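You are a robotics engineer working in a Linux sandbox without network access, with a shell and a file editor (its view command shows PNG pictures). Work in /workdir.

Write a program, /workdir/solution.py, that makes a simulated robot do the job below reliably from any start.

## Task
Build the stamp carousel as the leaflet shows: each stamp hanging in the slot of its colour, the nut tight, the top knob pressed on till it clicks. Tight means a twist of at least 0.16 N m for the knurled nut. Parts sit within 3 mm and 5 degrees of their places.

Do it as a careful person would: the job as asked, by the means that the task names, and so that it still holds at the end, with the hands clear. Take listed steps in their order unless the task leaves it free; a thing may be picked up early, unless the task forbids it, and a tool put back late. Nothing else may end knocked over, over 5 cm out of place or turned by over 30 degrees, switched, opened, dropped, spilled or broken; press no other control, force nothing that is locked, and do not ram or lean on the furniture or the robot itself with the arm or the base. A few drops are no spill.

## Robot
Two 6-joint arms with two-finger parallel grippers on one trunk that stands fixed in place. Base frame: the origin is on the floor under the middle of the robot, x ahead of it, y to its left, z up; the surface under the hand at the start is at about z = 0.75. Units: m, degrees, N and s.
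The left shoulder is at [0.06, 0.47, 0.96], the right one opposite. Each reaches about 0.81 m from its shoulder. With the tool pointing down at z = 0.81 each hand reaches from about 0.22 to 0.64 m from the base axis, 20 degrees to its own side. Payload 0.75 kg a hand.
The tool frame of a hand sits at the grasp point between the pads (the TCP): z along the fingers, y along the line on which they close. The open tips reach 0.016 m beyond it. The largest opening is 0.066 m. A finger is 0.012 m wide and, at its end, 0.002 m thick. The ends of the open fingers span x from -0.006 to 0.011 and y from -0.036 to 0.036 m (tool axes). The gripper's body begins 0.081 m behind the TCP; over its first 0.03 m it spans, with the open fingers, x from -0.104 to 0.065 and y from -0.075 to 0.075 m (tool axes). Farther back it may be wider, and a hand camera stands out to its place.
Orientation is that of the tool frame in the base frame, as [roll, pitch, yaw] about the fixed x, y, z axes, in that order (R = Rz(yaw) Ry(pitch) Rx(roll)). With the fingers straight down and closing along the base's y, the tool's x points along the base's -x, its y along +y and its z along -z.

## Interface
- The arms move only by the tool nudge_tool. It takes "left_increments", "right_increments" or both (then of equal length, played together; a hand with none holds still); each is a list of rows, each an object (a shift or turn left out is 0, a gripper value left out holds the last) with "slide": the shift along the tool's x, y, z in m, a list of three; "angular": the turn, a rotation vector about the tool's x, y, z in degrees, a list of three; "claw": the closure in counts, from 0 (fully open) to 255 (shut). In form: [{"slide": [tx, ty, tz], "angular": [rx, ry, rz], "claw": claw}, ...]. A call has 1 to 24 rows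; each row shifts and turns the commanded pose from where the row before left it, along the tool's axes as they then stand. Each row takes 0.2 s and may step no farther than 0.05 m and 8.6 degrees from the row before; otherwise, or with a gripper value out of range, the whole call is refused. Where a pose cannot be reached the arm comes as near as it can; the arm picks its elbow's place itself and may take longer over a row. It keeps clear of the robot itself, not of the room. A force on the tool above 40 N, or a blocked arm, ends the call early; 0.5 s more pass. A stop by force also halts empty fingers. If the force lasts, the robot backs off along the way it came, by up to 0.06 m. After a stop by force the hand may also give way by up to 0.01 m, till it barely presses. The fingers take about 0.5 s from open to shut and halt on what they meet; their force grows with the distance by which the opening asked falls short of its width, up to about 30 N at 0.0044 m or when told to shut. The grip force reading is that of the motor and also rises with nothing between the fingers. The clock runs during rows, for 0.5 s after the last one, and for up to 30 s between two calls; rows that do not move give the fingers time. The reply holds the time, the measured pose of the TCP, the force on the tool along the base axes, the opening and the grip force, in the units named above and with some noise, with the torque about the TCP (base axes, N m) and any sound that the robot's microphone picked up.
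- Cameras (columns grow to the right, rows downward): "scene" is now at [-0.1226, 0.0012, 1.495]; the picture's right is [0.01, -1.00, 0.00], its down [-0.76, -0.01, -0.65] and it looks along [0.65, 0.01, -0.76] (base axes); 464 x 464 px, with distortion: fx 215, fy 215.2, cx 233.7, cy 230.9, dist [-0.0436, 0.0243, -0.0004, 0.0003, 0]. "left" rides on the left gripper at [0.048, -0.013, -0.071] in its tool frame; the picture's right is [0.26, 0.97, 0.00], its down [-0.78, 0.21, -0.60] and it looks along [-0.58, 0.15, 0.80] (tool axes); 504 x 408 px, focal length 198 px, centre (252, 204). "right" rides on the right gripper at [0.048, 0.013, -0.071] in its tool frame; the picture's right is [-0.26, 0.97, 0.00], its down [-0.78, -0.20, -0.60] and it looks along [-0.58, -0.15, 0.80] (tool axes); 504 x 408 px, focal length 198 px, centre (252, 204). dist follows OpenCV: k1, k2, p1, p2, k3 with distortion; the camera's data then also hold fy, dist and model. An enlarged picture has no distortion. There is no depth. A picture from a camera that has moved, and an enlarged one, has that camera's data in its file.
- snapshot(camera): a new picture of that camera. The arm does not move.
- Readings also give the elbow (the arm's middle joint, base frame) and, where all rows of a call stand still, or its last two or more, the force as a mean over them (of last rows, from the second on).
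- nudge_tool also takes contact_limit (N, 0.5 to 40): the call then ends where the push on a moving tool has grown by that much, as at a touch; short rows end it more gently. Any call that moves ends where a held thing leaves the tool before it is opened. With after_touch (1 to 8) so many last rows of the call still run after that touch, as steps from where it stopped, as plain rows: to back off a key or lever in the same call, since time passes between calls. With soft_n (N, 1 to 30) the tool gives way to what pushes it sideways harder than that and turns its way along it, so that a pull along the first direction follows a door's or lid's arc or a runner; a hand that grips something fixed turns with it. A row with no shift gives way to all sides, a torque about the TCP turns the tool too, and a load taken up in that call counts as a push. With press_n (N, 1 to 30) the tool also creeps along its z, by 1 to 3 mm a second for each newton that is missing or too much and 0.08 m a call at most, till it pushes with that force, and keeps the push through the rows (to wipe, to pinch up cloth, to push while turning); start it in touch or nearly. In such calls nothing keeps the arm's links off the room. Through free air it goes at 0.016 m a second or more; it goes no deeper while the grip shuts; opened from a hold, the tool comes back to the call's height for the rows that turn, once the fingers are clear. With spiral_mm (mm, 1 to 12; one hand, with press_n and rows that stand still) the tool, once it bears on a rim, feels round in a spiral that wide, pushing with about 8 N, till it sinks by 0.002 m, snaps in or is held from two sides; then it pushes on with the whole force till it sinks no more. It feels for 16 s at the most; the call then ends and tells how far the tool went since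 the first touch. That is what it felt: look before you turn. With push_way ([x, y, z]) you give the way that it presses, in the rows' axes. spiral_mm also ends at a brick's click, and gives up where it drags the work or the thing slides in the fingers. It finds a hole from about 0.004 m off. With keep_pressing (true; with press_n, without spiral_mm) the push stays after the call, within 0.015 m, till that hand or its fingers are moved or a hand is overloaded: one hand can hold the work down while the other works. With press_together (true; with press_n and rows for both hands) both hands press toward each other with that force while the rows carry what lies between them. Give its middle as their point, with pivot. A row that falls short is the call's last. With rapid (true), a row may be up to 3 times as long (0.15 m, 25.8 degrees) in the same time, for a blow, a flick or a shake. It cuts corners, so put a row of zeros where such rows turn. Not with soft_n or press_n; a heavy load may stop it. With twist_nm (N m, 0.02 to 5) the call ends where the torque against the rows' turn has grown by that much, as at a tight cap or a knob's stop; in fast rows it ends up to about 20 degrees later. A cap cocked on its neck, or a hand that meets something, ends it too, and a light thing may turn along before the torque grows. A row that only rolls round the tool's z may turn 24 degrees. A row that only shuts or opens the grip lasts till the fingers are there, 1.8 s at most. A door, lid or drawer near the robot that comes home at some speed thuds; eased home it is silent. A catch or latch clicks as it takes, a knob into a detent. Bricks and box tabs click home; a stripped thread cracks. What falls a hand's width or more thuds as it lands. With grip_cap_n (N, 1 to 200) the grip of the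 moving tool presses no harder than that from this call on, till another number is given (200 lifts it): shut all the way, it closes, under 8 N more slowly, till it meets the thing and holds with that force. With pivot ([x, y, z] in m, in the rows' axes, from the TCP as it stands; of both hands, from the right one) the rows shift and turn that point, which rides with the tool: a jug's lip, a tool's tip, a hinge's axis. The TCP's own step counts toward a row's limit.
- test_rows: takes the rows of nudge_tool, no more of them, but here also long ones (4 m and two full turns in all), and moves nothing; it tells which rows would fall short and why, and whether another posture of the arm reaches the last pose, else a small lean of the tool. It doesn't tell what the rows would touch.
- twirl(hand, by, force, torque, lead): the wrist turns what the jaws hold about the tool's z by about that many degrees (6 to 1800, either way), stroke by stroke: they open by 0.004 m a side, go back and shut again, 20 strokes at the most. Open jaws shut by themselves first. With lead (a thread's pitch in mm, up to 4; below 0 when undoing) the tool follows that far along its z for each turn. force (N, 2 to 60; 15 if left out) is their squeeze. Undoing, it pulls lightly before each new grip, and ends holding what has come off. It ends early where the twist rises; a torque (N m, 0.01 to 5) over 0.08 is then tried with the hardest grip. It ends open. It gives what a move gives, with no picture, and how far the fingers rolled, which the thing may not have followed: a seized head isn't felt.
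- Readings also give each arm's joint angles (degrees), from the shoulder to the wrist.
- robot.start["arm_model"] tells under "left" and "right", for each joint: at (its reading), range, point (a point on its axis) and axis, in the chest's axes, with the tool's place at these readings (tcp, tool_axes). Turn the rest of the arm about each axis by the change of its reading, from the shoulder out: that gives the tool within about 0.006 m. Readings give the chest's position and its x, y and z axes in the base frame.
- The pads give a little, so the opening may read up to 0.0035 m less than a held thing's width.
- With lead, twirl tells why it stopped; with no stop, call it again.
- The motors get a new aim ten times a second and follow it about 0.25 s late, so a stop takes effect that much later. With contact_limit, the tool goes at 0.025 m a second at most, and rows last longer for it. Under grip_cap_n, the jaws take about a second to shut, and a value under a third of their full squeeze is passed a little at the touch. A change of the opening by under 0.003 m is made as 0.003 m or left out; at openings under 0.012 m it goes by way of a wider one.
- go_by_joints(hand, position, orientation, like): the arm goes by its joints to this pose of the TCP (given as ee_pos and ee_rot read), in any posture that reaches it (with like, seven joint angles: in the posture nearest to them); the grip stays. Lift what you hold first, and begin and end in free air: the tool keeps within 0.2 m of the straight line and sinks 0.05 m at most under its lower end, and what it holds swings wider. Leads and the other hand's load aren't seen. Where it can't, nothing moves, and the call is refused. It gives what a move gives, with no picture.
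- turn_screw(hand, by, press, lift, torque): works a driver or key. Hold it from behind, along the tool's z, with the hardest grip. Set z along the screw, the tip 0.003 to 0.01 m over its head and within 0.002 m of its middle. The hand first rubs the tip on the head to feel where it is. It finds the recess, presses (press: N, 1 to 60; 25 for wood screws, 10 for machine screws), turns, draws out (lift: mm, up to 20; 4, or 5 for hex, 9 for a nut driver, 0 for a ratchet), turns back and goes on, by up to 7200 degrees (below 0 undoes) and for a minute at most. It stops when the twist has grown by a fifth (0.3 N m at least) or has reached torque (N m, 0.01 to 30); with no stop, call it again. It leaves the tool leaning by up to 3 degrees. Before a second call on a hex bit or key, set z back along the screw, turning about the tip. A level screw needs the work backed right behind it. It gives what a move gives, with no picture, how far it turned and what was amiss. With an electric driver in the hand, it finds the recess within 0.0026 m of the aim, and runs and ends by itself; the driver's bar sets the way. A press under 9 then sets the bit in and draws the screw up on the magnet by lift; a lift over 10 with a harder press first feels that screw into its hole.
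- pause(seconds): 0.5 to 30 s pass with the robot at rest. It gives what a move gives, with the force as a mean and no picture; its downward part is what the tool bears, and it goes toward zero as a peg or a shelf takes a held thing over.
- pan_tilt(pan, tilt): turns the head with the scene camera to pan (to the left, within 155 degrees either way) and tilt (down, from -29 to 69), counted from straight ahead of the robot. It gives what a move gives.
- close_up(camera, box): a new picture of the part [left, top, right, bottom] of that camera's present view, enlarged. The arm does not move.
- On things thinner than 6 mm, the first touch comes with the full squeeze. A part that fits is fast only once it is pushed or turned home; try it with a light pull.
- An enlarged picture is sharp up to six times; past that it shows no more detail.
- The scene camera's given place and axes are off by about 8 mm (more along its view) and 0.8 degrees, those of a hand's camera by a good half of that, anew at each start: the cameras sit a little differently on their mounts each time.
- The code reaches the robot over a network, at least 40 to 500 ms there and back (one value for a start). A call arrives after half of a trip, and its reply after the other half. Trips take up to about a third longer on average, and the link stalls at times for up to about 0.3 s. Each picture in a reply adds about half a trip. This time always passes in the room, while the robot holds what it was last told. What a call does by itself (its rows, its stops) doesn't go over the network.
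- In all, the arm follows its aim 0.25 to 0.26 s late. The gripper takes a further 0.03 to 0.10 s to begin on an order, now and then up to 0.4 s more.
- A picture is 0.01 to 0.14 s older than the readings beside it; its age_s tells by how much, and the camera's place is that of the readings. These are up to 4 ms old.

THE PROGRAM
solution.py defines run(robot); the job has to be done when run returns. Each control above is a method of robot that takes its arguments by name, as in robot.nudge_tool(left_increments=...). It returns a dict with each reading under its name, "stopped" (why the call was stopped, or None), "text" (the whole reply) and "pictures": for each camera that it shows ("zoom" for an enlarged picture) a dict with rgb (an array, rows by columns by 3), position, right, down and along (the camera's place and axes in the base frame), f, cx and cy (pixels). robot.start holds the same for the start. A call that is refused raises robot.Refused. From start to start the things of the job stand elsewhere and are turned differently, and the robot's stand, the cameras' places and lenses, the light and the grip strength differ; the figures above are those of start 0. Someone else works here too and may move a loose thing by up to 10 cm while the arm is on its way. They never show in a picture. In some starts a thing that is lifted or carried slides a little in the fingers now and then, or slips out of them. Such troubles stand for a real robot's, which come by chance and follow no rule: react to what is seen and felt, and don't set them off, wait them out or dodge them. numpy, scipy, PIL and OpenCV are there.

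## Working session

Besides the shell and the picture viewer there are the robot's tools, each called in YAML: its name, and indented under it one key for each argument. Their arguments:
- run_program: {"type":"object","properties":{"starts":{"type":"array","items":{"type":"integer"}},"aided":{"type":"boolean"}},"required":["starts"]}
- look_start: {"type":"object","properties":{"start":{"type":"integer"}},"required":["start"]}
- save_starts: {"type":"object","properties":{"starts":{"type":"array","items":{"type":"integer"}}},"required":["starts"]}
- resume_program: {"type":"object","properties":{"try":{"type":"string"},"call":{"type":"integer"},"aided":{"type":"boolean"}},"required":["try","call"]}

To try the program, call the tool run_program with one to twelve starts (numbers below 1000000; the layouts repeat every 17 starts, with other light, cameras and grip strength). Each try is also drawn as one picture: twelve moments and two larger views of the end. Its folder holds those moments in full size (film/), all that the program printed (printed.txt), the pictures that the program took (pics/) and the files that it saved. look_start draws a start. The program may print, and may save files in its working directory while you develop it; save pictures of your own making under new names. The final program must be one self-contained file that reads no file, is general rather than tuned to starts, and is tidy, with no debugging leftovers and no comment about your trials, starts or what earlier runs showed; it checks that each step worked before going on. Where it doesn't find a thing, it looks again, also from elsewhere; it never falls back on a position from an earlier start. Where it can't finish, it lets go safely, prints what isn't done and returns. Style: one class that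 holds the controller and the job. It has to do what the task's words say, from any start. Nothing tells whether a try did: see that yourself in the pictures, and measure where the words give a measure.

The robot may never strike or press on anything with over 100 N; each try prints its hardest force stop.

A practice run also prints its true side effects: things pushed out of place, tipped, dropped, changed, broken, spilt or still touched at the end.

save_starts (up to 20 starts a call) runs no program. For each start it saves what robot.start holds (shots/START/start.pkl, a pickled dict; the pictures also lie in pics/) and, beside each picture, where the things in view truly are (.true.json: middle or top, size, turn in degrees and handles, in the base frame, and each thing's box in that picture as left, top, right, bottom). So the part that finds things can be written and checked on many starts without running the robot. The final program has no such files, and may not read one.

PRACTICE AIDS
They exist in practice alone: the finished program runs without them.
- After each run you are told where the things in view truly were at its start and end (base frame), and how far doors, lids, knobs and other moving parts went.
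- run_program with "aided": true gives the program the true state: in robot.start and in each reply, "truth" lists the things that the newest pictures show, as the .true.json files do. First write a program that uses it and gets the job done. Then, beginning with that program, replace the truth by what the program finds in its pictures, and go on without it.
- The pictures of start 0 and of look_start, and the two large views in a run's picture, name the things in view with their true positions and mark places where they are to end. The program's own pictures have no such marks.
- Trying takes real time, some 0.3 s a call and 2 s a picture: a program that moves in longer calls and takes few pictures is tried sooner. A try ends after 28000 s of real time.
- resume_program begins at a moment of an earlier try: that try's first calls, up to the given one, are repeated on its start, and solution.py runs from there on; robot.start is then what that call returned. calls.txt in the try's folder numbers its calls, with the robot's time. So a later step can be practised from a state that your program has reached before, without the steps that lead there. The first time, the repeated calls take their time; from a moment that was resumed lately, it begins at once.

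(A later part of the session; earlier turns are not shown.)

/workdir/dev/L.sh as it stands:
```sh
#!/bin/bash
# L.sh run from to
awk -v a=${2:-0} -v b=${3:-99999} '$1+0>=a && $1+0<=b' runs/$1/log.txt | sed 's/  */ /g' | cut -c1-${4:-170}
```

run_program:
  starts: [120,121,123,124,126,127]

```text
start 120: the program ran to its end; ended at 999 s after 565 calls; force stops 0; side effects: none; picture: runs/037_start120/film.png
truly, at the start (base frame, m): carousel foot middle [0.471, 0.059, 0.839], turned -178.0 degrees; short sleeve middle [0.39, -0.346, 0.773], turned 14.0 degrees; large slotted disc middle [0.469, 0.43, 0.764], turned 24.0 degrees; knob stamp middle [0.459, -0.221, 0.781], turned 89.0 degrees; knob stamp middle [0.391, -0.094, 0.781], turned 165.0 degrees; knob stamp middle [0.528, -0.203, 0.781], turned -17.0 degrees; knob stamp middle [0.383, -0.304, 0.781], turned 165.0 degrees; knob stamp middle [0.411, -0.257, 0.781], turned 57.0 degrees; knob stamp middle [0.47, -0.151, 0.781], turned 131.0 degrees; long sleeve middle [0.479, -0.401, 0.775], turned -141.0 degrees; small slotted disc middle [0.474, 0.259, 0.764], turned -85.0 degrees; knob stamp middle [0.412, -0.201, 0.781], turned -91.0 degrees; knob stamp middle [0.529, -0.147, 0.781], turned -54.0 degrees; knob stamp middle [0.472, -0.09, 0.781], turned -17.0 degrees; knob stamp middle [0.512, -0.266, 0.781], turned 166.0 degrees; knob stamp middle [0.349, -0.188, 0.776], turned -136.0 degrees
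truly, at the end (base frame, m): carousel foot middle [0.492, 0.067, 0.839], turned -179.0 degrees; large slotted disc middle [0.492, 0.067, 0.814], turned -109.0 degrees; knob stamp middle [0.473, 0.01, 0.802], turned 97.0 degrees; knob stamp middle [0.531, 0.022, 0.802], turned -142.0 degrees; knob stamp middle [0.55, 0.078, 0.802], turned 113.0 degrees; knob stamp middle [0.511, 0.123, 0.802], turned -2.0 degrees; knob stamp middle [0.454, 0.112, 0.802], turned -47.0 degrees; knob stamp middle [0.409, -0.257, 0.781], turned 125.0 degrees; long sleeve middle [0.479, -0.401, 0.775], turned -141.0 degrees; small slotted disc middle [0.474, 0.259, 0.764], turned -85.0 degrees; knob stamp middle [0.412, -0.201, 0.781], turned -91.0 degrees; knob stamp middle [0.529, -0.146, 0.781], turned -54.0 degrees; knob stamp middle [0.472, -0.09, 0.781], turned -17.0 degrees; knob stamp middle [0.512, -0.266, 0.781], turned 166.0 degrees; knob stamp middle [0.349, -0.188, 0.776], turned -136.0 degrees; knob stamp middle [0.413, -0.145, 0.781], turned 94.0 degrees
Not done: fill the large disc; thread the long sleeve; thread the small disc; fill the small disc; thread the washer; tighten the nut; press on the knob

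start 121: the program ran to its end; ended at 1744 s after 1004 calls; force stops 0; side effects: none; picture: runs/037_start121/film.png
truly, at the start (base frame, m): carousel foot middle [0.48, 0.023, 0.839], turned -78.0 degrees; short sleeve middle [0.328, -0.097, 0.768], turned 55.0 degrees; large slotted disc middle [0.401, 0.374, 0.764], turned -90.0 degrees; knob stamp middle [0.471, -0.343, 0.781], turned 39.0 degrees; knob stamp middle [0.352, -0.166, 0.781], turned -20.0 degrees; knob stamp middle [0.411, -0.339, 0.781], turned 80.0 degrees; knob stamp middle [0.427, -0.107, 0.776], turned 78.0 degrees; knob stamp middle [0.359, -0.326, 0.781], turned 56.0 degrees; knob stamp middle [0.426, -0.217, 0.781], turned 145.0 degrees; long sleeve middle [0.386, -0.384, 0.78], turned -3.0 degrees; small slotted disc middle [0.401, 0.207, 0.764], turned -90.0 degrees; knob stamp middle [0.361, -0.27, 0.781], turned -92.0 degrees; knob stamp middle [0.497, -0.241, 0.781], turned -72.0 degrees; knob stamp middle [0.423, -0.16, 0.781], turned -18.0 degrees; knob stamp middle [0.489, -0.439, 0.781], turned -165.0 degrees; knob stamp middle [0.419, -0.272, 0.781], turned 56.0 degrees
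truly, at the end (base frame, m): carousel foot middle [0.454, 0.017, 0.839], turned -103.0 degrees; large slotted disc middle [0.455, 0.017, 0.814], turned -64.0 degrees; knob stamp middle [0.482, -0.036, 0.802], turned 169.0 degrees; knob stamp middle [0.488, 0.067, 0.802], turned -32.0 degrees; knob stamp middle [0.428, 0.072, 0.802], turned 1.0 degrees; knob stamp middle [0.395, 0.022, 0.802], turned 58.0 degrees; knob stamp middle [0.421, -0.033, 0.802], turned 131.0 degrees; small slotted disc middle [0.454, 0.017, 0.884], turned -2.0 degrees; knob stamp middle [0.5, 0.016, 0.872], turned 82.0 degrees; knob stamp middle [0.479, 0.055, 0.872], turned 169.0 degrees; knob stamp middle [0.434, 0.057, 0.872], turned -90.0 degrees; knob stamp middle [0.41, 0.019, 0.872], turned -142.0 degrees; knob stamp middle [0.431, -0.021, 0.872], turned 50.0 degrees; knob stamp middle [0.476, -0.022, 0.872], turned -158.0 degrees; thrust collar middle [0.454, 0.018, 0.898], turned -110.0 degrees; knurled nut middle [0.454, 0.017, 0.911], turned 167.0 degrees
The carousel is built.

start 123: the program ran to its end; ended at 1865 s after 914 calls; force stops 0; side effects: none; picture: runs/037_start123/film.png
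truly, at the start (base frame, m): carousel foot middle [0.495, 0.117, 0.839], turned 176.0 degrees; short sleeve middle [0.534, -0.265, 0.773], turned 95.0 degrees; large slotted disc middle [0.5, 0.479, 0.764], turned -95.0 degrees; knob stamp middle [0.493, -0.302, 0.781], turned -169.0 degrees; knob stamp middle [0.397, -0.045, 0.781], turned -53.0 degrees; knob stamp middle [0.513, -0.157, 0.781], turned -16.0 degrees; knob stamp middle [0.455, -0.101, 0.781], turned 21.0 degrees; knob stamp middle [0.405, -0.259, 0.781], turned 154.0 degrees; knob stamp middle [0.509, 0.008, 0.776], turned -33.0 degrees; long sleeve middle [0.455, -0.27, 0.78], turned -90.0 degrees; small slotted disc middle [0.485, 0.313, 0.764], turned -95.0 degrees; knob stamp middle [0.397, -0.157, 0.781], turned -90.0 degrees; knob stamp middle [0.511, -0.07, 0.781], turned 176.0 degrees; knob stamp middle [0.455, -0.045, 0.781], turned -16.0 degrees; knob stamp middle [0.513, -0.213, 0.781], turned 21.0 degrees; knob stamp middle [0.455, -0.157, 0.781], turned 58.0 degrees
truly, at the end (base frame, m): carousel foot middle [0.495, 0.117, 0.839], turned 176.0 degrees; large slotted disc middle [0.496, 0.117, 0.814], turned -68.0 degrees; knob stamp middle [0.519, 0.06, 0.802], turned 74.0 degrees; knob stamp middle [0.474, 0.174, 0.802], turned 62.0 degrees; knob stamp middle [0.437, 0.126, 0.802], turned -160.0 degrees; knob stamp middle [0.458, 0.069, 0.802], turned 114.0 degrees; small slotted disc middle [0.495, 0.116, 0.884], turned 169.0 degrees; knob stamp middle [0.452, 0.125, 0.872], turned -55.0 degrees; knob stamp middle [0.467, 0.083, 0.872], turned -87.0 degrees; knob stamp middle [0.509, 0.074, 0.872], turned 109.0 degrees; knob stamp middle [0.54, 0.108, 0.872], turned -115.0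 degrees; knob stamp middle [0.525, 0.15, 0.872], turned -29.0 degrees; knob stamp middle [0.481, 0.158, 0.872], turned 117.0 degrees; knurled nut middle [0.505, -0.351, 0.759], turned 162.0 degrees; top knob middle [0.372, -0.32, 0.768], turned 168.0 degrees; disc tray middle [0.493, 0.405, 0.755], turned -95.0 degrees
Not done: thread the washer; tighten the nut; press on the knob

start 124: the program ran to its end; ended at 2019 s after 1081 calls; force stops 0; side effects: none; picture: runs/037_start124/film.png
truly, at the start (base frame, m): carousel foot middle [0.479, 0.04, 0.839], turned 94.0 degrees; short sleeve middle [0.445, -0.401, 0.768], turned 49.0 degrees; large slotted disc middle [0.426, 0.413, 0.764], turned -99.0 degrees; knob stamp middle [0.405, -0.263, 0.781], turned -90.0 degrees; knob stamp middle [0.347, -0.095, 0.781], turned -53.0 degrees; knob stamp middle [0.463, -0.207, 0.781], turned -16.0 degrees; knob stamp middle [0.405, -0.151, 0.781], turned 21.0 degrees; knob stamp middle [0.347, -0.263, 0.781], turned 58.0 degrees; knob stamp middle [0.487, -0.149, 0.781], turned -95.0 degrees; long sleeve middle [0.519, -0.283, 0.775], turned 165.0 degrees; small slotted disc middle [0.398, 0.248, 0.764], turned -99.0 degrees; knob stamp middle [0.422, -0.323, 0.781], turned -114.0 degrees; knob stamp middle [0.475, -0.338, 0.781], turned -43.0 degrees; knob stamp middle [0.425, -0.1, 0.781], turned -30.0 degrees; knob stamp middle [0.463, -0.263, 0.781], turned 21.0 degrees; knob stamp middle [0.338, -0.199, 0.781], turned -98.0 degrees
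truly, at the end (base frame, m): carousel foot middle [0.472, 0.043, 0.839], turned 22.0 degrees; large slotted disc middle [0.471, 0.043, 0.814], turned -113.0 degrees; knob stamp middle [0.449, -0.012, 0.802], turned -22.0 degrees; knob stamp middle [0.508, -0.004, 0.802], turned 54.0 degrees; knob stamp middle [0.495, 0.097, 0.802], turned -103.0 degrees; knob stamp middle [0.435, 0.09, 0.802], turned 1.0 degrees; knob stamp middle [0.411, 0.035, 0.802], turned -158.0 degrees; small slotted disc middle [0.472, 0.043, 0.884], turned -113.0 degrees; knob stamp middle [0.455, 0.001, 0.872], turned -37.0 degrees; knob stamp middle [0.499, 0.007, 0.872], turned 98.0 degrees; knob stamp middle [0.49, 0.083, 0.872], turned -87.0 degrees; knob stamp middle [0.446, 0.078, 0.872], turned -163.0 degrees; knob stamp middle [0.428, 0.037, 0.872], turned 22.0 degrees; thrust collar middle [0.472, 0.043, 0.898], turned 149.0 degrees; knurled nut middle [0.472, 0.043, 0.911], turned -9.0 degrees; top knob middle [0.472, 0.043, 0.932], turned 36.0 degrees
The carousel is built.

start 126: the program ran to its end; ended at 1288 s after 691 calls; force stops 0; side effects: none; picture: runs/037_start126/film.png
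truly, at the start (base frame, m): carousel foot middle [0.453, 0.202, 0.839], turned 115.0 degrees; short sleeve middle [0.523, -0.141, 0.768], turned -109.0 degrees; large slotted disc middle [0.45, 0.543, 0.764], turned -93.0 degrees; knob stamp middle [0.487, -0.22, 0.781], turned -105.0 degrees; knob stamp middle [0.347, 0.055, 0.781], turned -53.0 degrees; knob stamp middle [0.463, -0.057, 0.781], turned -16.0 degrees; knob stamp middle [0.405, -0.001, 0.781], turned 21.0 degrees; knob stamp middle [0.321, -0.107, 0.781], turned -11.0 degrees; knob stamp middle [0.463, 0.055, 0.781], turned 95.0 degrees; long sleeve middle [0.32, -0.205, 0.78], turned -110.0 degrees; small slotted disc middle [0.441, 0.376, 0.764], turned -93.0 degrees; knob stamp middle [0.282, 0.001, 0.776], turned -56.0 degrees; knob stamp middle [0.463, -0.001, 0.781], turned -53.0 degrees; knob stamp middle [0.405, 0.055, 0.781], turned -16.0 degrees; knob stamp middle [0.463, -0.113, 0.781], turned 21.0 degrees; knob stamp middle [0.405, -0.057, 0.781], turned 58.0 degrees
truly, at the end (base frame, m): carousel foot middle [0.452, 0.202, 0.839], turned 115.0 degrees; short sleeve middle [0.453, 0.201, 0.786], turned -32.0 degrees; large slotted disc middle [0.45, 0.543, 0.764], turned -93.0 degrees; knob stamp middle [0.487, -0.22, 0.781], turned -105.0 degrees; knob stamp middle [0.347, 0.055, 0.781], turned -53.0 degrees; knob stamp middle [0.463, -0.057, 0.781], turned -16.0 degrees; knob stamp middle [0.405, -0.001, 0.781], turned 21.0 degrees; knob stamp middle [0.321, -0.107, 0.781], turned -11.0 degrees; knob stamp middle [0.463, 0.055, 0.781], turned 95.0 degrees; long sleeve middle [0.32, -0.205, 0.78], turned -110.0 degrees; small slotted disc middle [0.441, 0.376, 0.764], turned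 -93.0 degrees; knob stamp middle [0.282, 0.001, 0.776], turned -56.0 degrees; knob stamp middle [0.463, -0.001, 0.781], turned -53.0 degrees; knob stamp middle [0.405, 0.055, 0.781], turned -16.0 degrees; knob stamp middle [0.463, -0.113, 0.781], turned 21.0 degrees; knob stamp middle [0.405, -0.057, 0.781], turned 58.0 degrees
Not done: thread the large disc; fill the large disc; thread the long sleeve; thread the small disc; fill the small disc; thread the washer; tighten the nut; press on the knob

start 127: the program ran to its end; ended at 2117 s after 1020 calls; force stops 0; side effects: none; picture: runs/037_start127/film.png
truly, at the start (base frame, m): carousel foot middle [0.461, 0.156, 0.839], turned -88.0 degrees; short sleeve middle [0.291, -0.043, 0.768], turned -158.0 degrees; large slotted disc middle [0.395, 0.504, 0.764], turned -77.0 degrees; knob stamp middle [0.523, 0.048, 0.776], turned -180.0 degrees; knob stamp middle [0.347, 0.005, 0.781], turned -53.0 degrees; knob stamp middle [0.409, -0.106, 0.781], turned 129.0 degrees; knob stamp middle [0.403, 0.059, 0.776], turned 180.0 degrees; knob stamp middle [0.347, -0.163, 0.781], turned 58.0 degrees; knob stamp middle [0.463, 0.005, 0.781], turned 95.0 degrees; long sleeve middle [0.478, -0.303, 0.775], turned -113.0 degrees; small slotted disc middle [0.433, 0.342, 0.764], turned -77.0 degrees; knob stamp middle [0.393, -0.053, 0.781], turned -167.0 degrees; knob stamp middle [0.482, -0.262, 0.781], turned -81.0 degrees; knob stamp middle [0.405, 0.005, 0.781], turned -16.0 degrees; knob stamp middle [0.479, -0.168, 0.781], turned -127.0 degrees; knob stamp middle [0.414, -0.17, 0.781], turned 66.0 degrees
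truly, at the end (base frame, m): carousel foot middle [0.461, 0.158, 0.839], turned -89.0 degrees; large slotted disc middle [0.461, 0.157, 0.814], turned 170.0 degrees; knob stamp middle [0.401, 0.167, 0.802], turned -179.0 degrees; knob stamp middle [0.423, 0.111, 0.802], turned 23.0 degrees; knob stamp middle [0.482, 0.101, 0.802], turned -78.0 degrees; knob stamp middle [0.44, 0.213, 0.802], turned 109.0 degrees; small slotted disc middle [0.461, 0.157, 0.884], turned 170.0 degrees; knob stamp middle [0.416, 0.164, 0.872], turned -151.0 degrees; knob stamp middle [0.432, 0.123, 0.872], turned 28.0 degrees; knob stamp middle [0.475, 0.115, 0.872], turned 115.0 degrees; knob stamp middle [0.505, 0.148, 0.872], turned 88.0 degrees; knob stamp middle [0.491, 0.192, 0.872], turned -20.0 degrees; knob stamp middle [0.446, 0.199, 0.872], turned 163.0 degrees; thrust collar middle [0.461, 0.157, 0.898], turned -54.0 degrees; knurled nut middle [0.461, 0.158, 0.911], turned 35.0 degrees; top knob middle [0.461, 0.158, 0.932], turned -64.0 degrees
The carousel is built.
```

```bash
cd /workdir; for s in 120 121 123 124 126 127; do echo == $s; grep -E "TROUBLE|CRASH|TRAYS" runs/037_start$s/log.txt | cut -c1-190; done
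```

```text
== 120
78 TRAYS [(array([ 468.4, -217. ,  750. ]), 0.88), (array([465.7, 352. , 750. ]), 0.81)]
139 TROUBLE the left arm stopped: stopped in row 8 (left hand): the held thing left the tool; the commanded pose is now the measured one | thread:1691 bring:1674 fetch:1576 pick:2060 pick:13
498 TROUBLE the purple stamp does not go into its slot | hang:1900 slide_in:1881
514 TROUBLE the large disc is not in its place | hang:1888 _cs:2090 check_slots:1825 _md:2105 measure_disc:1812
523 TROUBLE the large disc is not in its place | hang:1888 _cs:2090 check_slots:1825 _md:2105 measure_disc:1812
532 TROUBLE the large disc is not in its place | hang:1888 _cs:2090 check_slots:1825 _md:2105 measure_disc:1812
541 TROUBLE the large disc is not in its place | hang:1888 _cs:2090 check_slots:1825 _md:2105 measure_disc:1812
550 TROUBLE the large disc is not in its place | hang:1888 _cs:2090 check_slots:1825 _md:2105 measure_disc:1812
559 TROUBLE the large disc is not in its place | hang:1888 _cs:2090 check_slots:1825 _md:2105 measure_disc:1812
559 TROUBLE the large disc is not in its place | fill:1967 <genexpr>:1967 _attempt:2080 attempt:1956 hang:1888 _cs:2090 check_slots:1825 _md:2105 measure_disc:1812
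== 121
78 TRAYS [(array([ 408.8, -292.4,  750. ]), 0.87), (array([395. , 296.2, 750. ]), 0.9)]
138 TROUBLE the short sleeve is not down on the post | thread:1699
170 TROUBLE the fingers do not get hold of the short sleeve | thread:1691 bring:1674 fetch:1576 pick:2060 pick:1382 _gr:2117 grasp:1415
== 123
79 TRAYS [(array([ 455.7, -174.9,  750. ]), 0.82), (array([493.2, 404.1, 750. ]), 0.85)]
175 TROUBLE the large disc does not sit right in the hand | thread:1691 bring:1675 enter:1642 measure_hold:2052 measure_hold:1444
779 TROUBLE the fingers do not get hold of the washer | thread:1691 bring:1674 fetch:1575 shift_aside:1568 pick:2060 pick:1382 _gr:2117 grasp:1415
806 TROUBLE the fingers do not get hold of the washer | thread:1691 bring:1674 fetch:1575 shift_aside:1568 pick:2060 pick:1382 _gr:2117 grasp:1415
827 TROUBLE the fingers do not get hold of the washer | thread:1691 bring:1674 fetch:1575 shift_aside:1568 pick:2060 pick:1382 _gr:2117 grasp:1415
847 TROUBLE the fingers do not get hold of the washer | thread:1691 bring:1674 fetch:1575 shift_aside:1568 pick:2060 pick:1382 _gr:2117 grasp:1415
868 TROUBLE the fingers do not get hold of the washer | thread:1691 bring:1674 fetch:1575 shift_aside:1568 pick:2060 pick:1382 _gr:2117 grasp:1415
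888 TROUBLE the fingers do not get hold of the washer | thread:1691 bring:1674 fetch:1575 shift_aside:1568 pick:2060 pick:1382 _gr:2117 grasp:1415
908 TROUBLE the fingers do not get hold of the washer | thread:1691 bring:1674 fetch:1575 shift_aside:1568 pick:2060 pick:1382 _gr:2117 grasp:1415
== 124
78 TRAYS [(array([ 407. , -223.2,  750. ]), 0.85), (array([415.1, 340.6, 750. ]), 0.88)]
== 126
81 TRAYS [(array([394.6, -77.3, 750. ]), 0.84)]
169 TROUBLE the large disc is not where it was | thread:1691 bring:1674 fetch:1575 shift_aside:1568 pick:2060 pick:1373 lose:1363
255 TROUBLE the large disc is nowhere to be seen | thread:1691 bring:1671 ready:1548 find:1284
341 TROUBLE the large disc is nowhere to be seen | thread:1691 bring:1671 ready:1548 find:1284
427 TROUBLE the large disc is nowhere to be seen | thread:1691 bring:1671 ready:1548 find:1284
513 TROUBLE the large disc is nowhere to be seen | thread:1691 bring:1671 ready:1548 find:1284
599 TROUBLE the large disc is nowhere to be seen | thread:1691 bring:1671 ready:1548 find:1284
685 TROUBLE the large disc is nowhere to be seen | thread:1691 bring:1671 ready:1548 find:1284
== 127
78 TRAYS [(array([ 404.5, -126.8,  750. ]), 0.74), (array([415.4, 428.1, 750. ]), 0.87)]
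```

```bash
cd /workdir; grep SAVE runs/037_start127/log.txt | cut -c1-100 | awk 'NR%3==1'; grep SAVE runs/037_start127/log.txt | tail -1; ls runs/037_start127/pics | grep -c png; dev/L.sh 037_start120 440 525 200 | grep -v -E " settle |colour"
```

```text
103 SAVE before thread short sleeve t=197 cpu=31
159 SAVE before hang large disc t=320 cpu=33
277 SAVE before hang large disc t=568 cpu=37
354 SAVE before hang large disc t=721 cpu=40
429 SAVE before fill small disc t=875 cpu=45
519 SAVE before hang small disc t=1068 cpu=50
613 SAVE before hang small disc t=1262 cpu=53
675 SAVE before tighten nut t=1383 cpu=57
1019 SAVE end t=2116 cpu=74
1019 SAVE end t=2116 cpu=74
241
440 disc large disc q0.82 [-0.2 -0.2 -0.1] [-0. 0.1] yaw -0.9
440 slots right 15 [4, 5] [('red', 28, 0.94, 0.9), ('orange', 88, 0.87, 0.8), ('yellow', 148, 0.88, 0.9), ('green', -151, 0.9, 0.6), ('blue', -91, 0.63, 9.1)]
440 >slide_in right large disc 5 15
440 PICK right purple 15 [ 469.2 -147.7 754.9]
443 confirm purple q0.84 [ 0.4 0.1 -0.4] [-0. 0.] yaw 0.0
443 grasp right purple room 16.2 z [ 20.3 16. -96.6] axis [ 0. 0. 100.]
448 move [ 469.6 -147.6 754.5] [ 2.7 -0.5 2.9] F [3.4 1. 5. ]
455 move [ 469.4 -147.4 774.5] [ 1.9 -0.6 3.9] F [ 0.7 0. -7.5]
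456 hold right purple q0.73 w20.5 [14.2 -0.7 56.2] d [ 0.6 -0.7 0.1] [-0.2 0.1 0.1]
458 disc large disc q0.85 [ 0. 0. -0.1] [0.1 0. ] yaw -0.2
459 hold right purple q0.72 w20.5 [14.4 -0.7 55.6] d [ 0.2 0.1 -0.6] [ 0. -0.1 -0. ]
460 move [390.7 32.8 780.9] [ 2.8 -1. 2.3] F [1.9 4.1 4.1]
468 move [415. 42. 780.8] [ 8.8 -2.2 5. ] F [-18.4 -24.2 0.2]
469 hold right purple q0.76 w20.5 [14.3 -0.7 55.9] d [-0.1 -0. 0.3] [ 0. -0.1 -0. ]
470 move [390.7 32.8 780.9] [ 2.2 -0.1 3.1] F [14.9 21.9 -3.4]
472 disc large disc q0.81 [ 4. 1.2 -0.1] [-0.1 0.1] yaw -3.4
473 hold right purple q0.72 w20.5 [14.4 -0.7 55.6] d [ 0.1 0. -0.3] [-0. 0.1 0. ]
474 move [392.8 39.4 780.6] [ 1.6 -0.5 2.8] F [ -7. -12. 1.5]
482 move [417.6 47.1 780.6] [ 9.7 -2.2 5.1] F [-19.9 -25.2 0.1]
483 hold right purple q0.76 w20.5 [14.3 -0.6 56. ] d [-0.1 0. 0.4] [-0.1 0.1 0. ]
484 move [392.8 39.4 780.6] [ 2.3 -0.4 3.2] F [14.9 23.3 -4.2]
486 disc large disc q0.84 [ 3. 1. -0.1] [-0. 0.] yaw -3.4
487 hold right purple q0.70 w20.5 [14.4 -0.6 55.6] d [ 0.1 0. -0.4] [ 0. -0. -0.]
488 move [394.3 45.8 780.6] [ 0.9 -1.7 3.2] F [3.4 5.9 3.7]
496 move [419.6 52. 780.6] [ 9. -2.2 5.6] F [-20.5 -25.6 -0.6]
497 hold right purple q0.76 w20.5 [14.4 -0.6 55.9] d [-0.1 -0. 0.3] [ 0. -0. -0.]
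498 move [394.3 45.8 780.6] [1.9 0.5 4.1] F [15.3 23.8 -3.3]
498 TROUBLE the purple stamp does not go into its slot | hang:1900 slide_in:1881
498 >recover
498 >empty right
499 move [370.7 41.4 776.5] [2. 0.2 2.7] F [13.8 22.7 -4.4]
499 >free_spot purple -0.32892999999999994
502 <free_spot [ 410.7 -254.9 755. ]
502 >put_down right [ 410.7 -254.9 755. ] None
504 hold right purple q0.75 w20.5 [14.4 -0.6 56.1] d [0. 0. 0.2] [-0.1 0.2 0. ]
505 move [ 410.7 -254.9 753.5] [ 0.2 -1.8 -0.5] F [ 1.9 -0.2 12. ]
508 move [ 410.4 -252.8 788.2] [ 2. -0.4 3.8] F [-0.3 0.1 -8.9]
509 >foot_stays
510 <foot_stays False
514 TROUBLE the large disc is not in its place | hang:1888 _cs:2090 check_slots:1825 _md:2105 measure_disc:1812
514 >recover
516 move [459.2 21.1 933.6] [ 1.3 -0.8 7.1] F [-1.5 -2.4 -7.8]
518 >foot_stays
519 <foot_stays True
523 TROUBLE the large disc is not in its place | hang:1888 _cs:2090 check_slots:1825 _md:2105 measure_disc:1812
523 >recover
525 move [459. 20.8 934.1] [ 1.5 -0.4 4.3] F [-0.8 -0.8 -7.6]
```

```bash
cd /workdir; dev/L.sh 037_start120 375 441 200 | grep -v -E " settle |colour"; ls runs/037_start120/dbg | awk -F_ '$1>395 && $1<520' | tr '\n' ' '
```

```text
381 move [411.9 40.3 783.3] [ 1.6 -0.5 2.7] F [-14.8 -22.4 0.5]
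382 hold right orange q0.73 w20.3 [14.7 -0.4 56.1] d [-0. 0.1 -0. ] [-0. -0. 0.]
382 >swing right large disc 1 60.63437024865152
383 move [421.2 43.9 783. ] [ 3.5 -0.9 3.9] F [-16. -22.4 -0.3]
385 move [467.7 6.6 773. ] [ 1.1 -0.5 -0.8] F [16.7 17.7 -2.1]
388 move [465.8 7.7 804.2] [ 2.1 -0.3 3. ] F [-2. -2.3 -7. ]
388 SAVE before hang large disc t=679 cpu=40
391 disc large disc q0.80 [ 0.4 -0.1 0.1] [ 1. -0.7] yaw -2.9
391 slots right 15 [0, 5] [('orange', 26, 0.94, 1.1), ('yellow', 86, 0.88, 0.9), ('green', 146, 0.9, 0.6), ('blue', -153, 0.94, 0.8)]
391 >slide_in right large disc 0 15
391 PICK right red 15 [ 457.9 -218.7 755. ]
394 confirm red q0.88 [ 0.7 0.3 -0.6] [-0. 0.] yaw 0.0
394 grasp right red room 11.3 z [ 21.9 13.8 -96.6] axis [ 0. 0. 100.]
398 move [ 458.6 -218.4 754.4] [ 2.1 -0.5 3.5] F [2.9 1.3 5.1]
406 move [ 458.4 -218.2 774.4] [ 2.2 -0.6 4.5] F [-1.4 0.4 -8. ]
407 hold right red q0.75 w20.5 [15.5 -0.7 56.3] d [ 0.4 -0.7 0.1] [-0.4 -0. 0.1]
409 disc large disc q0.83 [ 0.2 0.3 -0.2] [ 1. -0.8] yaw -0.1
410 hold right red q0.74 w20.5 [15.6 -0.6 55.9] d [ 0.1 0.1 -0.5] [-0. -0.2 0. ]
411 move [386.6 35. 782.2] [ 1.9 -0.4 1.9] F [3. 4.6 5.7]
419 move [411.2 43.4 781.9] [ 9.5 -1.6 5.7] F [-18.8 -23.7 1. ]
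420 hold right red q0.80 w20.5 [15.6 -0.5 55.9] d [0. 0. 0.] [-0. 0. 0.]
421 move [386.6 35. 782.2] [2.2 0.5 3.5] F [14.9 21.6 -3.4]
423 disc large disc q0.79 [ 3.2 0.9 -0.2] [ 2.2 -1.4] yaw -3.2
424 hold right red q0.74 w20.5 [15.6 -0.6 55.9] d [ 0. -0. -0.] [-0. 0. 0.]
425 move [388.4 40.9 783.8] [2.3 0.6 3.8] F [-3.5 -6.8 3.1]
430 move [413.5 47.9 783. ] [ 3.1 -0.6 3.4] F [-15.6 -23.2 -0.4]
431 hold right red q0.76 w20.5 [15.6 -0.6 55.8] d [ 0. 0. -0.] [ 0. -0. -0.]
431 >swing right large disc 0 66.14696618438256
432 move [423.1 50.6 782.7] [2.1 0.3 1.5] F [13.3 19.7 -2.2]
434 move [471.3 7.8 773.3] [ 0.5 -0.4 0.8] F [19.6 21.9 0.4]
437 move [470.5 9. 803.3] [ 1.8 -0.3 4.2] F [ 0.1 1.2 -6.7]
437 SAVE before hang large disc t=762 cpu=41
440 disc large disc q0.82 [-0.2 -0.2 -0.1] [-0. 0.1] yaw -0.9
440 slots right 15 [4, 5] [('red', 28, 0.94, 0.9), ('orange', 88, 0.87, 0.8), ('yellow', 148, 0.88, 0.9), ('green', -151, 0.9, 0.6), ('blue', -91, 0.63, 9.1)]
440 >slide_in right large disc 5 15
440 PICK right purple 15 [ 469.2 -147.7 754.9]
0407_hold_red.jpg 0409_disc.jpg 0410_hold_red.jpg 0420_hold_red.jpg 0423_disc.jpg 0424_hold_red.jpg 0431_hold_red.jpg 0440_disc.jpg 0440_slots.jpg 0443_confirm0_purple.jpg 0456_hold_purple.jpg 0458_disc.jpg 0459_hold_purple.jpg 0469_hold_purple.jpg 0472_disc.jpg 0473_hold_purple.jpg 0483_hold_purple.jpg 0486_disc.jpg 0487_hold_purple.jpg 0497_hold_purple.jpg 0504_hold_purple.jpg 0514_disc.jpg 
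```

```bash
cd /workdir; dev/L.sh 037_start121 100 200 200 | grep -v -E "colour"; echo; dev/L.sh 037_start123 755 830 200 | grep -v -E "colour"
```

```text
103 inspect knob [ 280.5 -450.2 763. ] q0.66 m0.61 [ 281.7 -452.5 762.9] 749.9 axis [ -0. 0. 100.]
103 SAVE before thread short sleeve t=166 cpu=30
109 tip right 28 [472.8 20.5 927.5] [-0.5 0.9 -0.5]
109 PICK right short sleeve 28 [320.6 -99.2 750.4]
112 confirm short sleeve q0.93 [ 0.9 0.1 -0.3] [-0. -0.] yaw 0.0
112 grasp right short sleeve room 14.1 z [ 27. 38.4 -88.3] axis [ -0. -0. 100.]
113 settle [-0.2 0. 0.2] -> [-0.2 0. 0.2] 0
114 move [321.5 -99.1 750.1] [-0.8 0.6 0.5] F [1.6 2.8 5.8]
117 settle [-0.8 0.6 0.5] -> [-0.1 -0.4 -0.4] 3
119 move [321.4 -99. 770.1] [ 1.1 -0. 1.1] F [-0.7 -2.2 -9.8]
120 hold right short sleeve q0.89 w16.7 [16.3 -0.5 36.9] d [-0.8 -0.5 -0.4] [ 0.2 1.2 -0.1]
120 >enter right [472.8 20.5 927.5] 0.007
121 >foot_stays
122 <foot_stays True
123 hold right short sleeve q0.74 w16.7 [16.3 -0.5 36.7] d [ 0. -0. -0.2] [-0. -0.1 0. ]
129 settle [0.5 0.1 1. ] -> [0.1 0.2 0.7] 5
131 hold right short sleeve q0.86 w16.7 [16.3 -0.5 37.1] d [-0. -0.1 0.3] [-0. 0.2 0. ]
132 move [472.8 20.5 800. ] [-1.2 -2.6 -4.8] F [3.6 6.3 5.3]
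135 move [473.3 23.7 927.8] [0.1 0.3 1.4] F [-0.1 -1.4 -8.1]
138 on_post short sleeve none q0.93 [-0.5 -0.5]
138 TROUBLE the short sleeve is not down on the post | thread:1699
138 >recover
140 move [448.4 -8.3 895.9] [1.2 0.7 1.2] F [-1.8 1.3 -7.7]
142 >foot_stays
143 <foot_stays True
147 on_post short sleeve none q0.93 [-0.5 -0.5]
147 >find short sleeve
152 inspect short sleeve [472.7 20.4 786.2] q0.62 m0.60 [469.7 15. 784.2] 766.1 axis [ 0. -0. 100.]
157 tip left 20 [470.7 15.6 926.2] [-2.2 -4.9 -1.7]
157 PICK left short sleeve 20 [469.7 15. 766.2]
160 confirm short sleeve q0.65 [0.3 0.3 0.1] [0. 0.] yaw 0.0
160 grasp left short sleeve room 2.1 z [ 7.1 -33.4 -94. ] axis [ 0. 0. 100.]
167 settle [-1. 0.8 -6.2] -> [-1.7 2.3 -6.5] 6
168 move [470.1 15.3 766.3] [ -6.2 6.8 -27.2] F [-13.3 13.3 18.6]
170 move [470.1 15.3 786.3] [-2.3 2.1 -6.3] F [-10.7 11.4 5.1]
170 TROUBLE the fingers do not get hold of the short sleeve | thread:1691 bring:1674 fetch:1576 pick:2060 pick:1382 _gr:2117 grasp:1415
170 >recover
172 move [471.2 15.3 873. ] [ 0.3 -0.5 1.1] F [-1.6 1.5 -6.9]
174 >foot_stays
175 <foot_stays True
179 on_post short sleeve -0.6 q0.80 [0.1 0.2]
179 SAVE before thread large disc t=314 cpu=35
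184 tip left 19 [471.2 15.8 926.6] [ 0.5 0.1 -1.4]
184 PICK left large disc 19 [396.5 370.6 754.8]
187 confirm large disc q0.91 [-0.2 0. -0.3] [ 0. -0.] yaw -0.0
187 grasp left large disc room 53.6 z [ 31.2 -9.2 -94.6] axis [ 0. -0. 100.]
188 settle [-0.8 0.4 -0.4] -> [-0.8 0.4 -0.4] 0
189 move [396.3 370.6 754.5] [ 0.3 0.2 -0.6] F [ 0.9 -0.3 4.6]
189 settle [ 0.3 0.2 -0.6] -> [ 0.3 0.2 -0.6] 0
191 move [396.3 370.7 774.5] [ 1.5 -0.3 1.2] F [ -3. 0. -11.1]
192 hold left large disc q0.76 w28.3 [ 7.1 0.8 28.3] d [-0.1 0.8 0.2] [-0. -0.1 0. ]
192 >enter left [471.2 15.8 926.6] 0.007
194 >foot_stays
195 <foot_stays True
196 hold left large disc q0.70 w28.3 [ 7.1 0.8 28.5] d [-0.1 0. 0.2] [ 0.1 0.2 -0. ]
198 settle [ 0.5 -1.4 1.6] -> [ 0.4 -0.2 0.2] 1
200 hold left large disc q0.71 w28.3 [ 7.2 0.7 28.5] d [ 0.1 -0.1 -0.1] [-0.1 -0. 0. ]

755 hold left black q0.62 w20.4 [21.1 -0.4 51.9] d [ 0. 0. -0.3] [-0.1 -0.1 0.1]
755 >swing left small disc 5 0
756 move [481.3 157.6 852.4] [ 0.6 -0.1 0.3] F [-11.8 9.7 -0.2]
758 move [481.2 157.9 845.9] [ 0.1 0.2 -0.7] F [ 1.4 -1.8 5.3]
761 move [481.2 157.7 876.6] [ 0.4 -0. 1.8] F [ 0.5 -1.2 -8.4]
761 SAVE before hang small disc t=1540 cpu=62
764 disc small disc q0.71 [-0.7 0.6 -0.3] [-0.4 0.1] yaw -0.4
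764 slots left 8 [] [('pink', 28, 0.92, 0.9), ('teal', 88, 0.94, 1.0), ('white', 148, 0.93, 0.6), ('brown', -151, 0.85, 0.7), ('gray', -91, 0.8, 0.9), ('black', -31, 0.77, 0.8)]
764 SAVE before thread washer t=1544 cpu=63
769 tip left 5 [494.8 117.3 929.1] [0. 0.1 1.3]
769 >shift_aside washer left 5
769 >free_spot washer 0.04
771 <free_spot [398.8 -54. 755. ]
771 PICK right washer 21 [573.1 -68.8 749.8]
775 confirm washer q0.85 [ 0.1 -0.2 -0.1] [ 0. -0.] yaw 0.0
775 grasp right washer room -1.5 z [ 33. 14. -93.4] axis [ 0. -0. 100.]
776 settle [ 1.1 -0.5 1.7] -> [ 1.1 -0.5 1.7] 0
777 move [573.2 -69. 749.7] [-0.8 -2.3 -5.7] F [4.4 3.4 8.7]
779 move [573.2 -69. 760.2] [ 1. 1.4 -0.2] F [12.2 11.1 -6. ]
779 TROUBLE the fingers do not get hold of the washer | thread:1691 bring:1674 fetch:1575 shift_aside:1568 pick:2060 pick:1382 _gr:2117 grasp:1415
779 >recover
781 move [569.8 -70.5 823.9] [-0.2 0.2 -1. ] F [-1.7 -1.5 -7.1]
783 >foot_stays
784 <foot_stays True
789 tip left 5 [495. 117.1 928.1] [ 0.3 -0.2 0.3]
789 >shift_aside washer left 5
789 >free_spot washer 0.04
791 <free_spot [399. -54. 755.]
791 PICK right washer 21 [573.2 -69. 749.7]
795 confirm washer q0.86 [-0. -0.2 -0.1] [ 0. -0.] yaw 0.0
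795 grasp right washer room -2.0 z [ 21.6 28.6 -93.4] axis [ 0. -0. 100.]
797 settle [1.5 1. 4.5] -> [-0.2 0.4 0.5] 1
798 move [573.2 -69.2 749.6] [-0.5 -0.5 -4.8] F [1.1 1.2 9.3]
804 settle [-0.5 -0.5 -4.8] -> [-1. -0.8 -4.2] 6
806 move [573.2 -69.2 760.1] [-1.6 -0.4 -1.9] F [ 5.6 3.2 -6.1]
806 TROUBLE the fingers do not get hold of the washer | thread:1691 bring:1674 fetch:1575 shift_aside:1568 pick:2060 pick:1382 _gr:2117 grasp:1415
806 >recover
808 move [572.9 -71. 826.6] [-0.9 0.1 -0.5] F [-1.7 -0.6 -6.8]
810 >foot_stays
811 <foot_stays True
816 tip left 5 [494.5 117.3 929.4] [-0.5 0.2 1.6]
816 >shift_aside washer left 5
816 >free_spot washer 0.04
818 <free_spot [410.5 -54. 755. ]
818 PICK right washer 21 [573.2 -69.2 749.6]
822 confirm washer q0.82 [2. 0.2 0.1] [ 0. -0.] yaw 0.0
822 grasp right washer room -1.3 z [ 33. 13.9 -93.4] axis [ 0. -0. 100.]
824 settle [-2.6 -2.8 -4. ] -> [0.9 0.1 0.5] 1
825 move [575.2 -68.9 749.7] [-1.9 -2. -5.4] F [-18.4 -14.6 8.4]
827 move [575.2 -68.9 760.2] [ 1. 0.5 -0.3] F [ 7.6 4.4 -6.4]
827 TROUBLE the fingers do not get hold of the washer | thread:1691 bring:1674 fetch:1575 shift_aside:1568 pick:2060 pick:1382 _gr:2117 grasp:1415
827 >recover
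829 move [571.2 -70.9 822.8] [-0.3 -0.3 -1.1] F [-1.2 -2.2 -6.6]
```

```bash
cd /workdir; dev/L.sh 037_start126 1 260 200 | grep -v -E "colour| move | settle "; ls runs/037_start126/dbg | awk -F_ '$1>160 && $1<260' | tr '\n' ' '
```

```text
81 CAL left 85 84 med 0.19 p90 0.41 [ 1. -1. 0.9 -0.6 -0.5 -2.7]
81 CAL right 126 126 med 0.16 p90 0.35 [-1.3 -0.6 0.4 2.9 3.4 0. ]
81 CAL scene 23 23 med 0.12 p90 0.19 
81 TRAYS [(array([394.6, -77.3, 750. ]), 0.84)]
87 inspect long sleeve [ 202.2 -178.7 780. ] NONE
92 inspect short sleeve [ 511.2 -145. 767.9] q0.90 m0.84 [ 511.7 -144.3 767.9] 749.9 axis [ -0. 0. 100.]
97 inspect washer [324.5 -57.3 759.4] q0.87 m0.81 [324.3 -57.7 759.6] 755.2 axis [ 0. 0. 100.]
102 inspect nut [ 590.9 -175.9 762. ] NONE
107 inspect knob [ 434.6 -314.1 763. ] q0.69 m0.64 [ 437.3 -315.2 763.1] 762.9 axis [-53.7 84.4 0.9]
107 SAVE before thread short sleeve t=208 cpu=35
113 tip left 0 [446.6 197.4 927.7] [ 0.2 -0.6 0.1]
113 >shift_aside short sleeve left 0
113 >free_spot short sleeve 0.04
115 <free_spot [338.6 -6. 755. ]
115 PICK right short sleeve 0 [ 511.7 -144.3 749.9]
119 confirm short sleeve q0.97 [ 0.4 0.8 -0.5] [-0. 0.] yaw 0.0
119 grasp right short sleeve room 8.3 z [ 0. 0. -100.] axis [ -0. 0. 100.]
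126 hold right short sleeve q0.97 w16.1 [ 2.8 -0.7 40. ] d [-0.1 -0.7 1. ] [0.1 0.3 0. ]
126 >put_down right [338.6 -6. 755. ]
128 hold right short sleeve q0.58 w16.1 [ 2.7 -0.8 40.1] d [-0.1 -0.1 0.1] [ 0.1 0.1 -0. ]
132 PICK left short sleeve 0 [338.3 -6.5 755. ]
138 confirm short sleeve q0.84 [ 0.7 -1. -0.1] [-0. -0.] yaw 0.0
138 grasp left short sleeve room 13.8 z [ 0. 0. -100.] axis [ -0. -0. 100.]
143 hold left short sleeve q0.67 w16.8 [ 2.5 -0.8 38.9] d [-0.1 -0.8 0.7] [-0.2 1.6 0. ]
143 >enter left [446.6 197.4 927.7] 0.007
144 >foot_stays
145 <foot_stays True
146 hold left short sleeve q0.85 w16.8 [ 2.5 -0.8 38.8] d [ 0.1 0. -0.2] [-0.1 0. 0. ]
151 hold left short sleeve q0.78 w16.8 [ 2.6 -0.7 38.6] d [ 0. 0. -0.2] [-0.1 -0.1 0. ]
158 on_post short sleeve 1.4 q0.73 [ 0.7 -0.5]
158 SAVE before thread large disc t=322 cpu=37
163 tip left 0 [446.7 197.4 927.3] [ 0.1 -0. -0.2]
163 >shift_aside large disc left 0
163 >free_spot large disc 0.04
165 <free_spot [290.7 186. 750. ]
165 PICK right large disc 34 [ 360.1 -209.8 754.9]
169 confirm large disc NONE
169 TROUBLE the large disc is not where it was | thread:1691 bring:1674 fetch:1575 shift_aside:1568 pick:2060 pick:1373 lose:1363
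169 >recover
173 >foot_stays
174 <foot_stays True
174 >find large disc
180 confirm large disc NONE
180 inspect large disc [ 360.1 -209.8 764.7] NONE
180 >scan [ 210.1 -359.8] [510.1 -59.8]
199 confirm large disc NONE
199 inspect large disc [ 359.3 -209. 764.5] NONE
204 confirm large disc NONE
204 inspect large disc [319. -56. 764.5] NONE
204 >scan [ 186.7 -609.8] [686.7 190.2]
250 confirm large disc NONE
250 inspect large disc [ 359. -208.9 764.1] NONE
255 confirm large disc NONE
255 inspect large disc [316.8 -56. 765.1] NONE
255 TROUBLE the large disc is nowhere to be seen | thread:1691 bring:1671 ready:1548 find:1284
255 >recover
259 >foot_stays
260 <foot_stays True
260 >find large disc
0163_tip.jpg 0169_confirm0_large_disc.jpg 0180_confirm0_large_disc.jpg 0180_confirm1_large_disc.jpg 0180_inspect0_large_disc.jpg 0180_inspect1_large_disc.jpg 0199_confirm0_large_disc.jpg 0199_confirm1_large_disc.jpg 0199_inspect0_large_disc.jpg 0199_inspect1_large_disc.jpg 0204_confirm0_large_disc.jpg 0204_confirm1_large_disc.jpg 0204_inspect0_large_disc.jpg 0204_inspect1_large_disc.jpg 0250_confirm0_large_disc.jpg 0250_confirm1_large_disc.jpg 0250_inspect0_large_disc.jpg 0250_inspect1_large_disc.jpg 0255_confirm0_large_disc.jpg 0255_confirm1_large_disc.jpg 0255_inspect0_large_disc.jpg 0255_inspect1_large_disc.jpg 
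```

```bash
cd /workdir; cat dev/m.py; ls runs/037_start126/pics | head -30 | tr '\n' ' '; python3 dev/m.py 3 1 $(ls runs/037_start126/pics/*zoom.png | head -6)
```

```text
import sys,cv2,numpy as np
# montage: python3 dev/m.py cols scale files...
c=int(sys.argv[1]); s=float(sys.argv[2]); ims=[cv2.imread(f) for f in sys.argv[3:]]
h=max(i.shape[0] for i in ims); w=max(i.shape[1] for i in ims)
ims=[cv2.copyMakeBorder(i,0,h-i.shape[0],0,w-i.shape[1],0) for i in ims]
while len(ims)%c: ims.append(np.zeros_like(ims[0]))
m=np.vstack([np.hstack(ims[k:k+c]) for k in range(0,len(ims),c)])
cv2.imwrite('/workdir/pics/a.png',cv2.resize(m,None,fx=s,fy=s,interpolation=cv2.INTER_AREA))
000_left.json 000_left.png 000_right.json 000_right.png 000_scene.json 000_scene.png 008_zoom.json 008_zoom.png 009_zoom.json 009_zoom.png 010_zoom.json 010_zoom.png 011_zoom.json 011_zoom.png 012_zoom.json 012_zoom.png 015_left.json 015_left.png 016_zoom.json 016_zoom.png 018_left.json 018_left.png 019_zoom.json 019_zoom.png 022_left.json 022_left.png 023_zoom.json 023_zoom.png 025_left.json 025_left.png 
```

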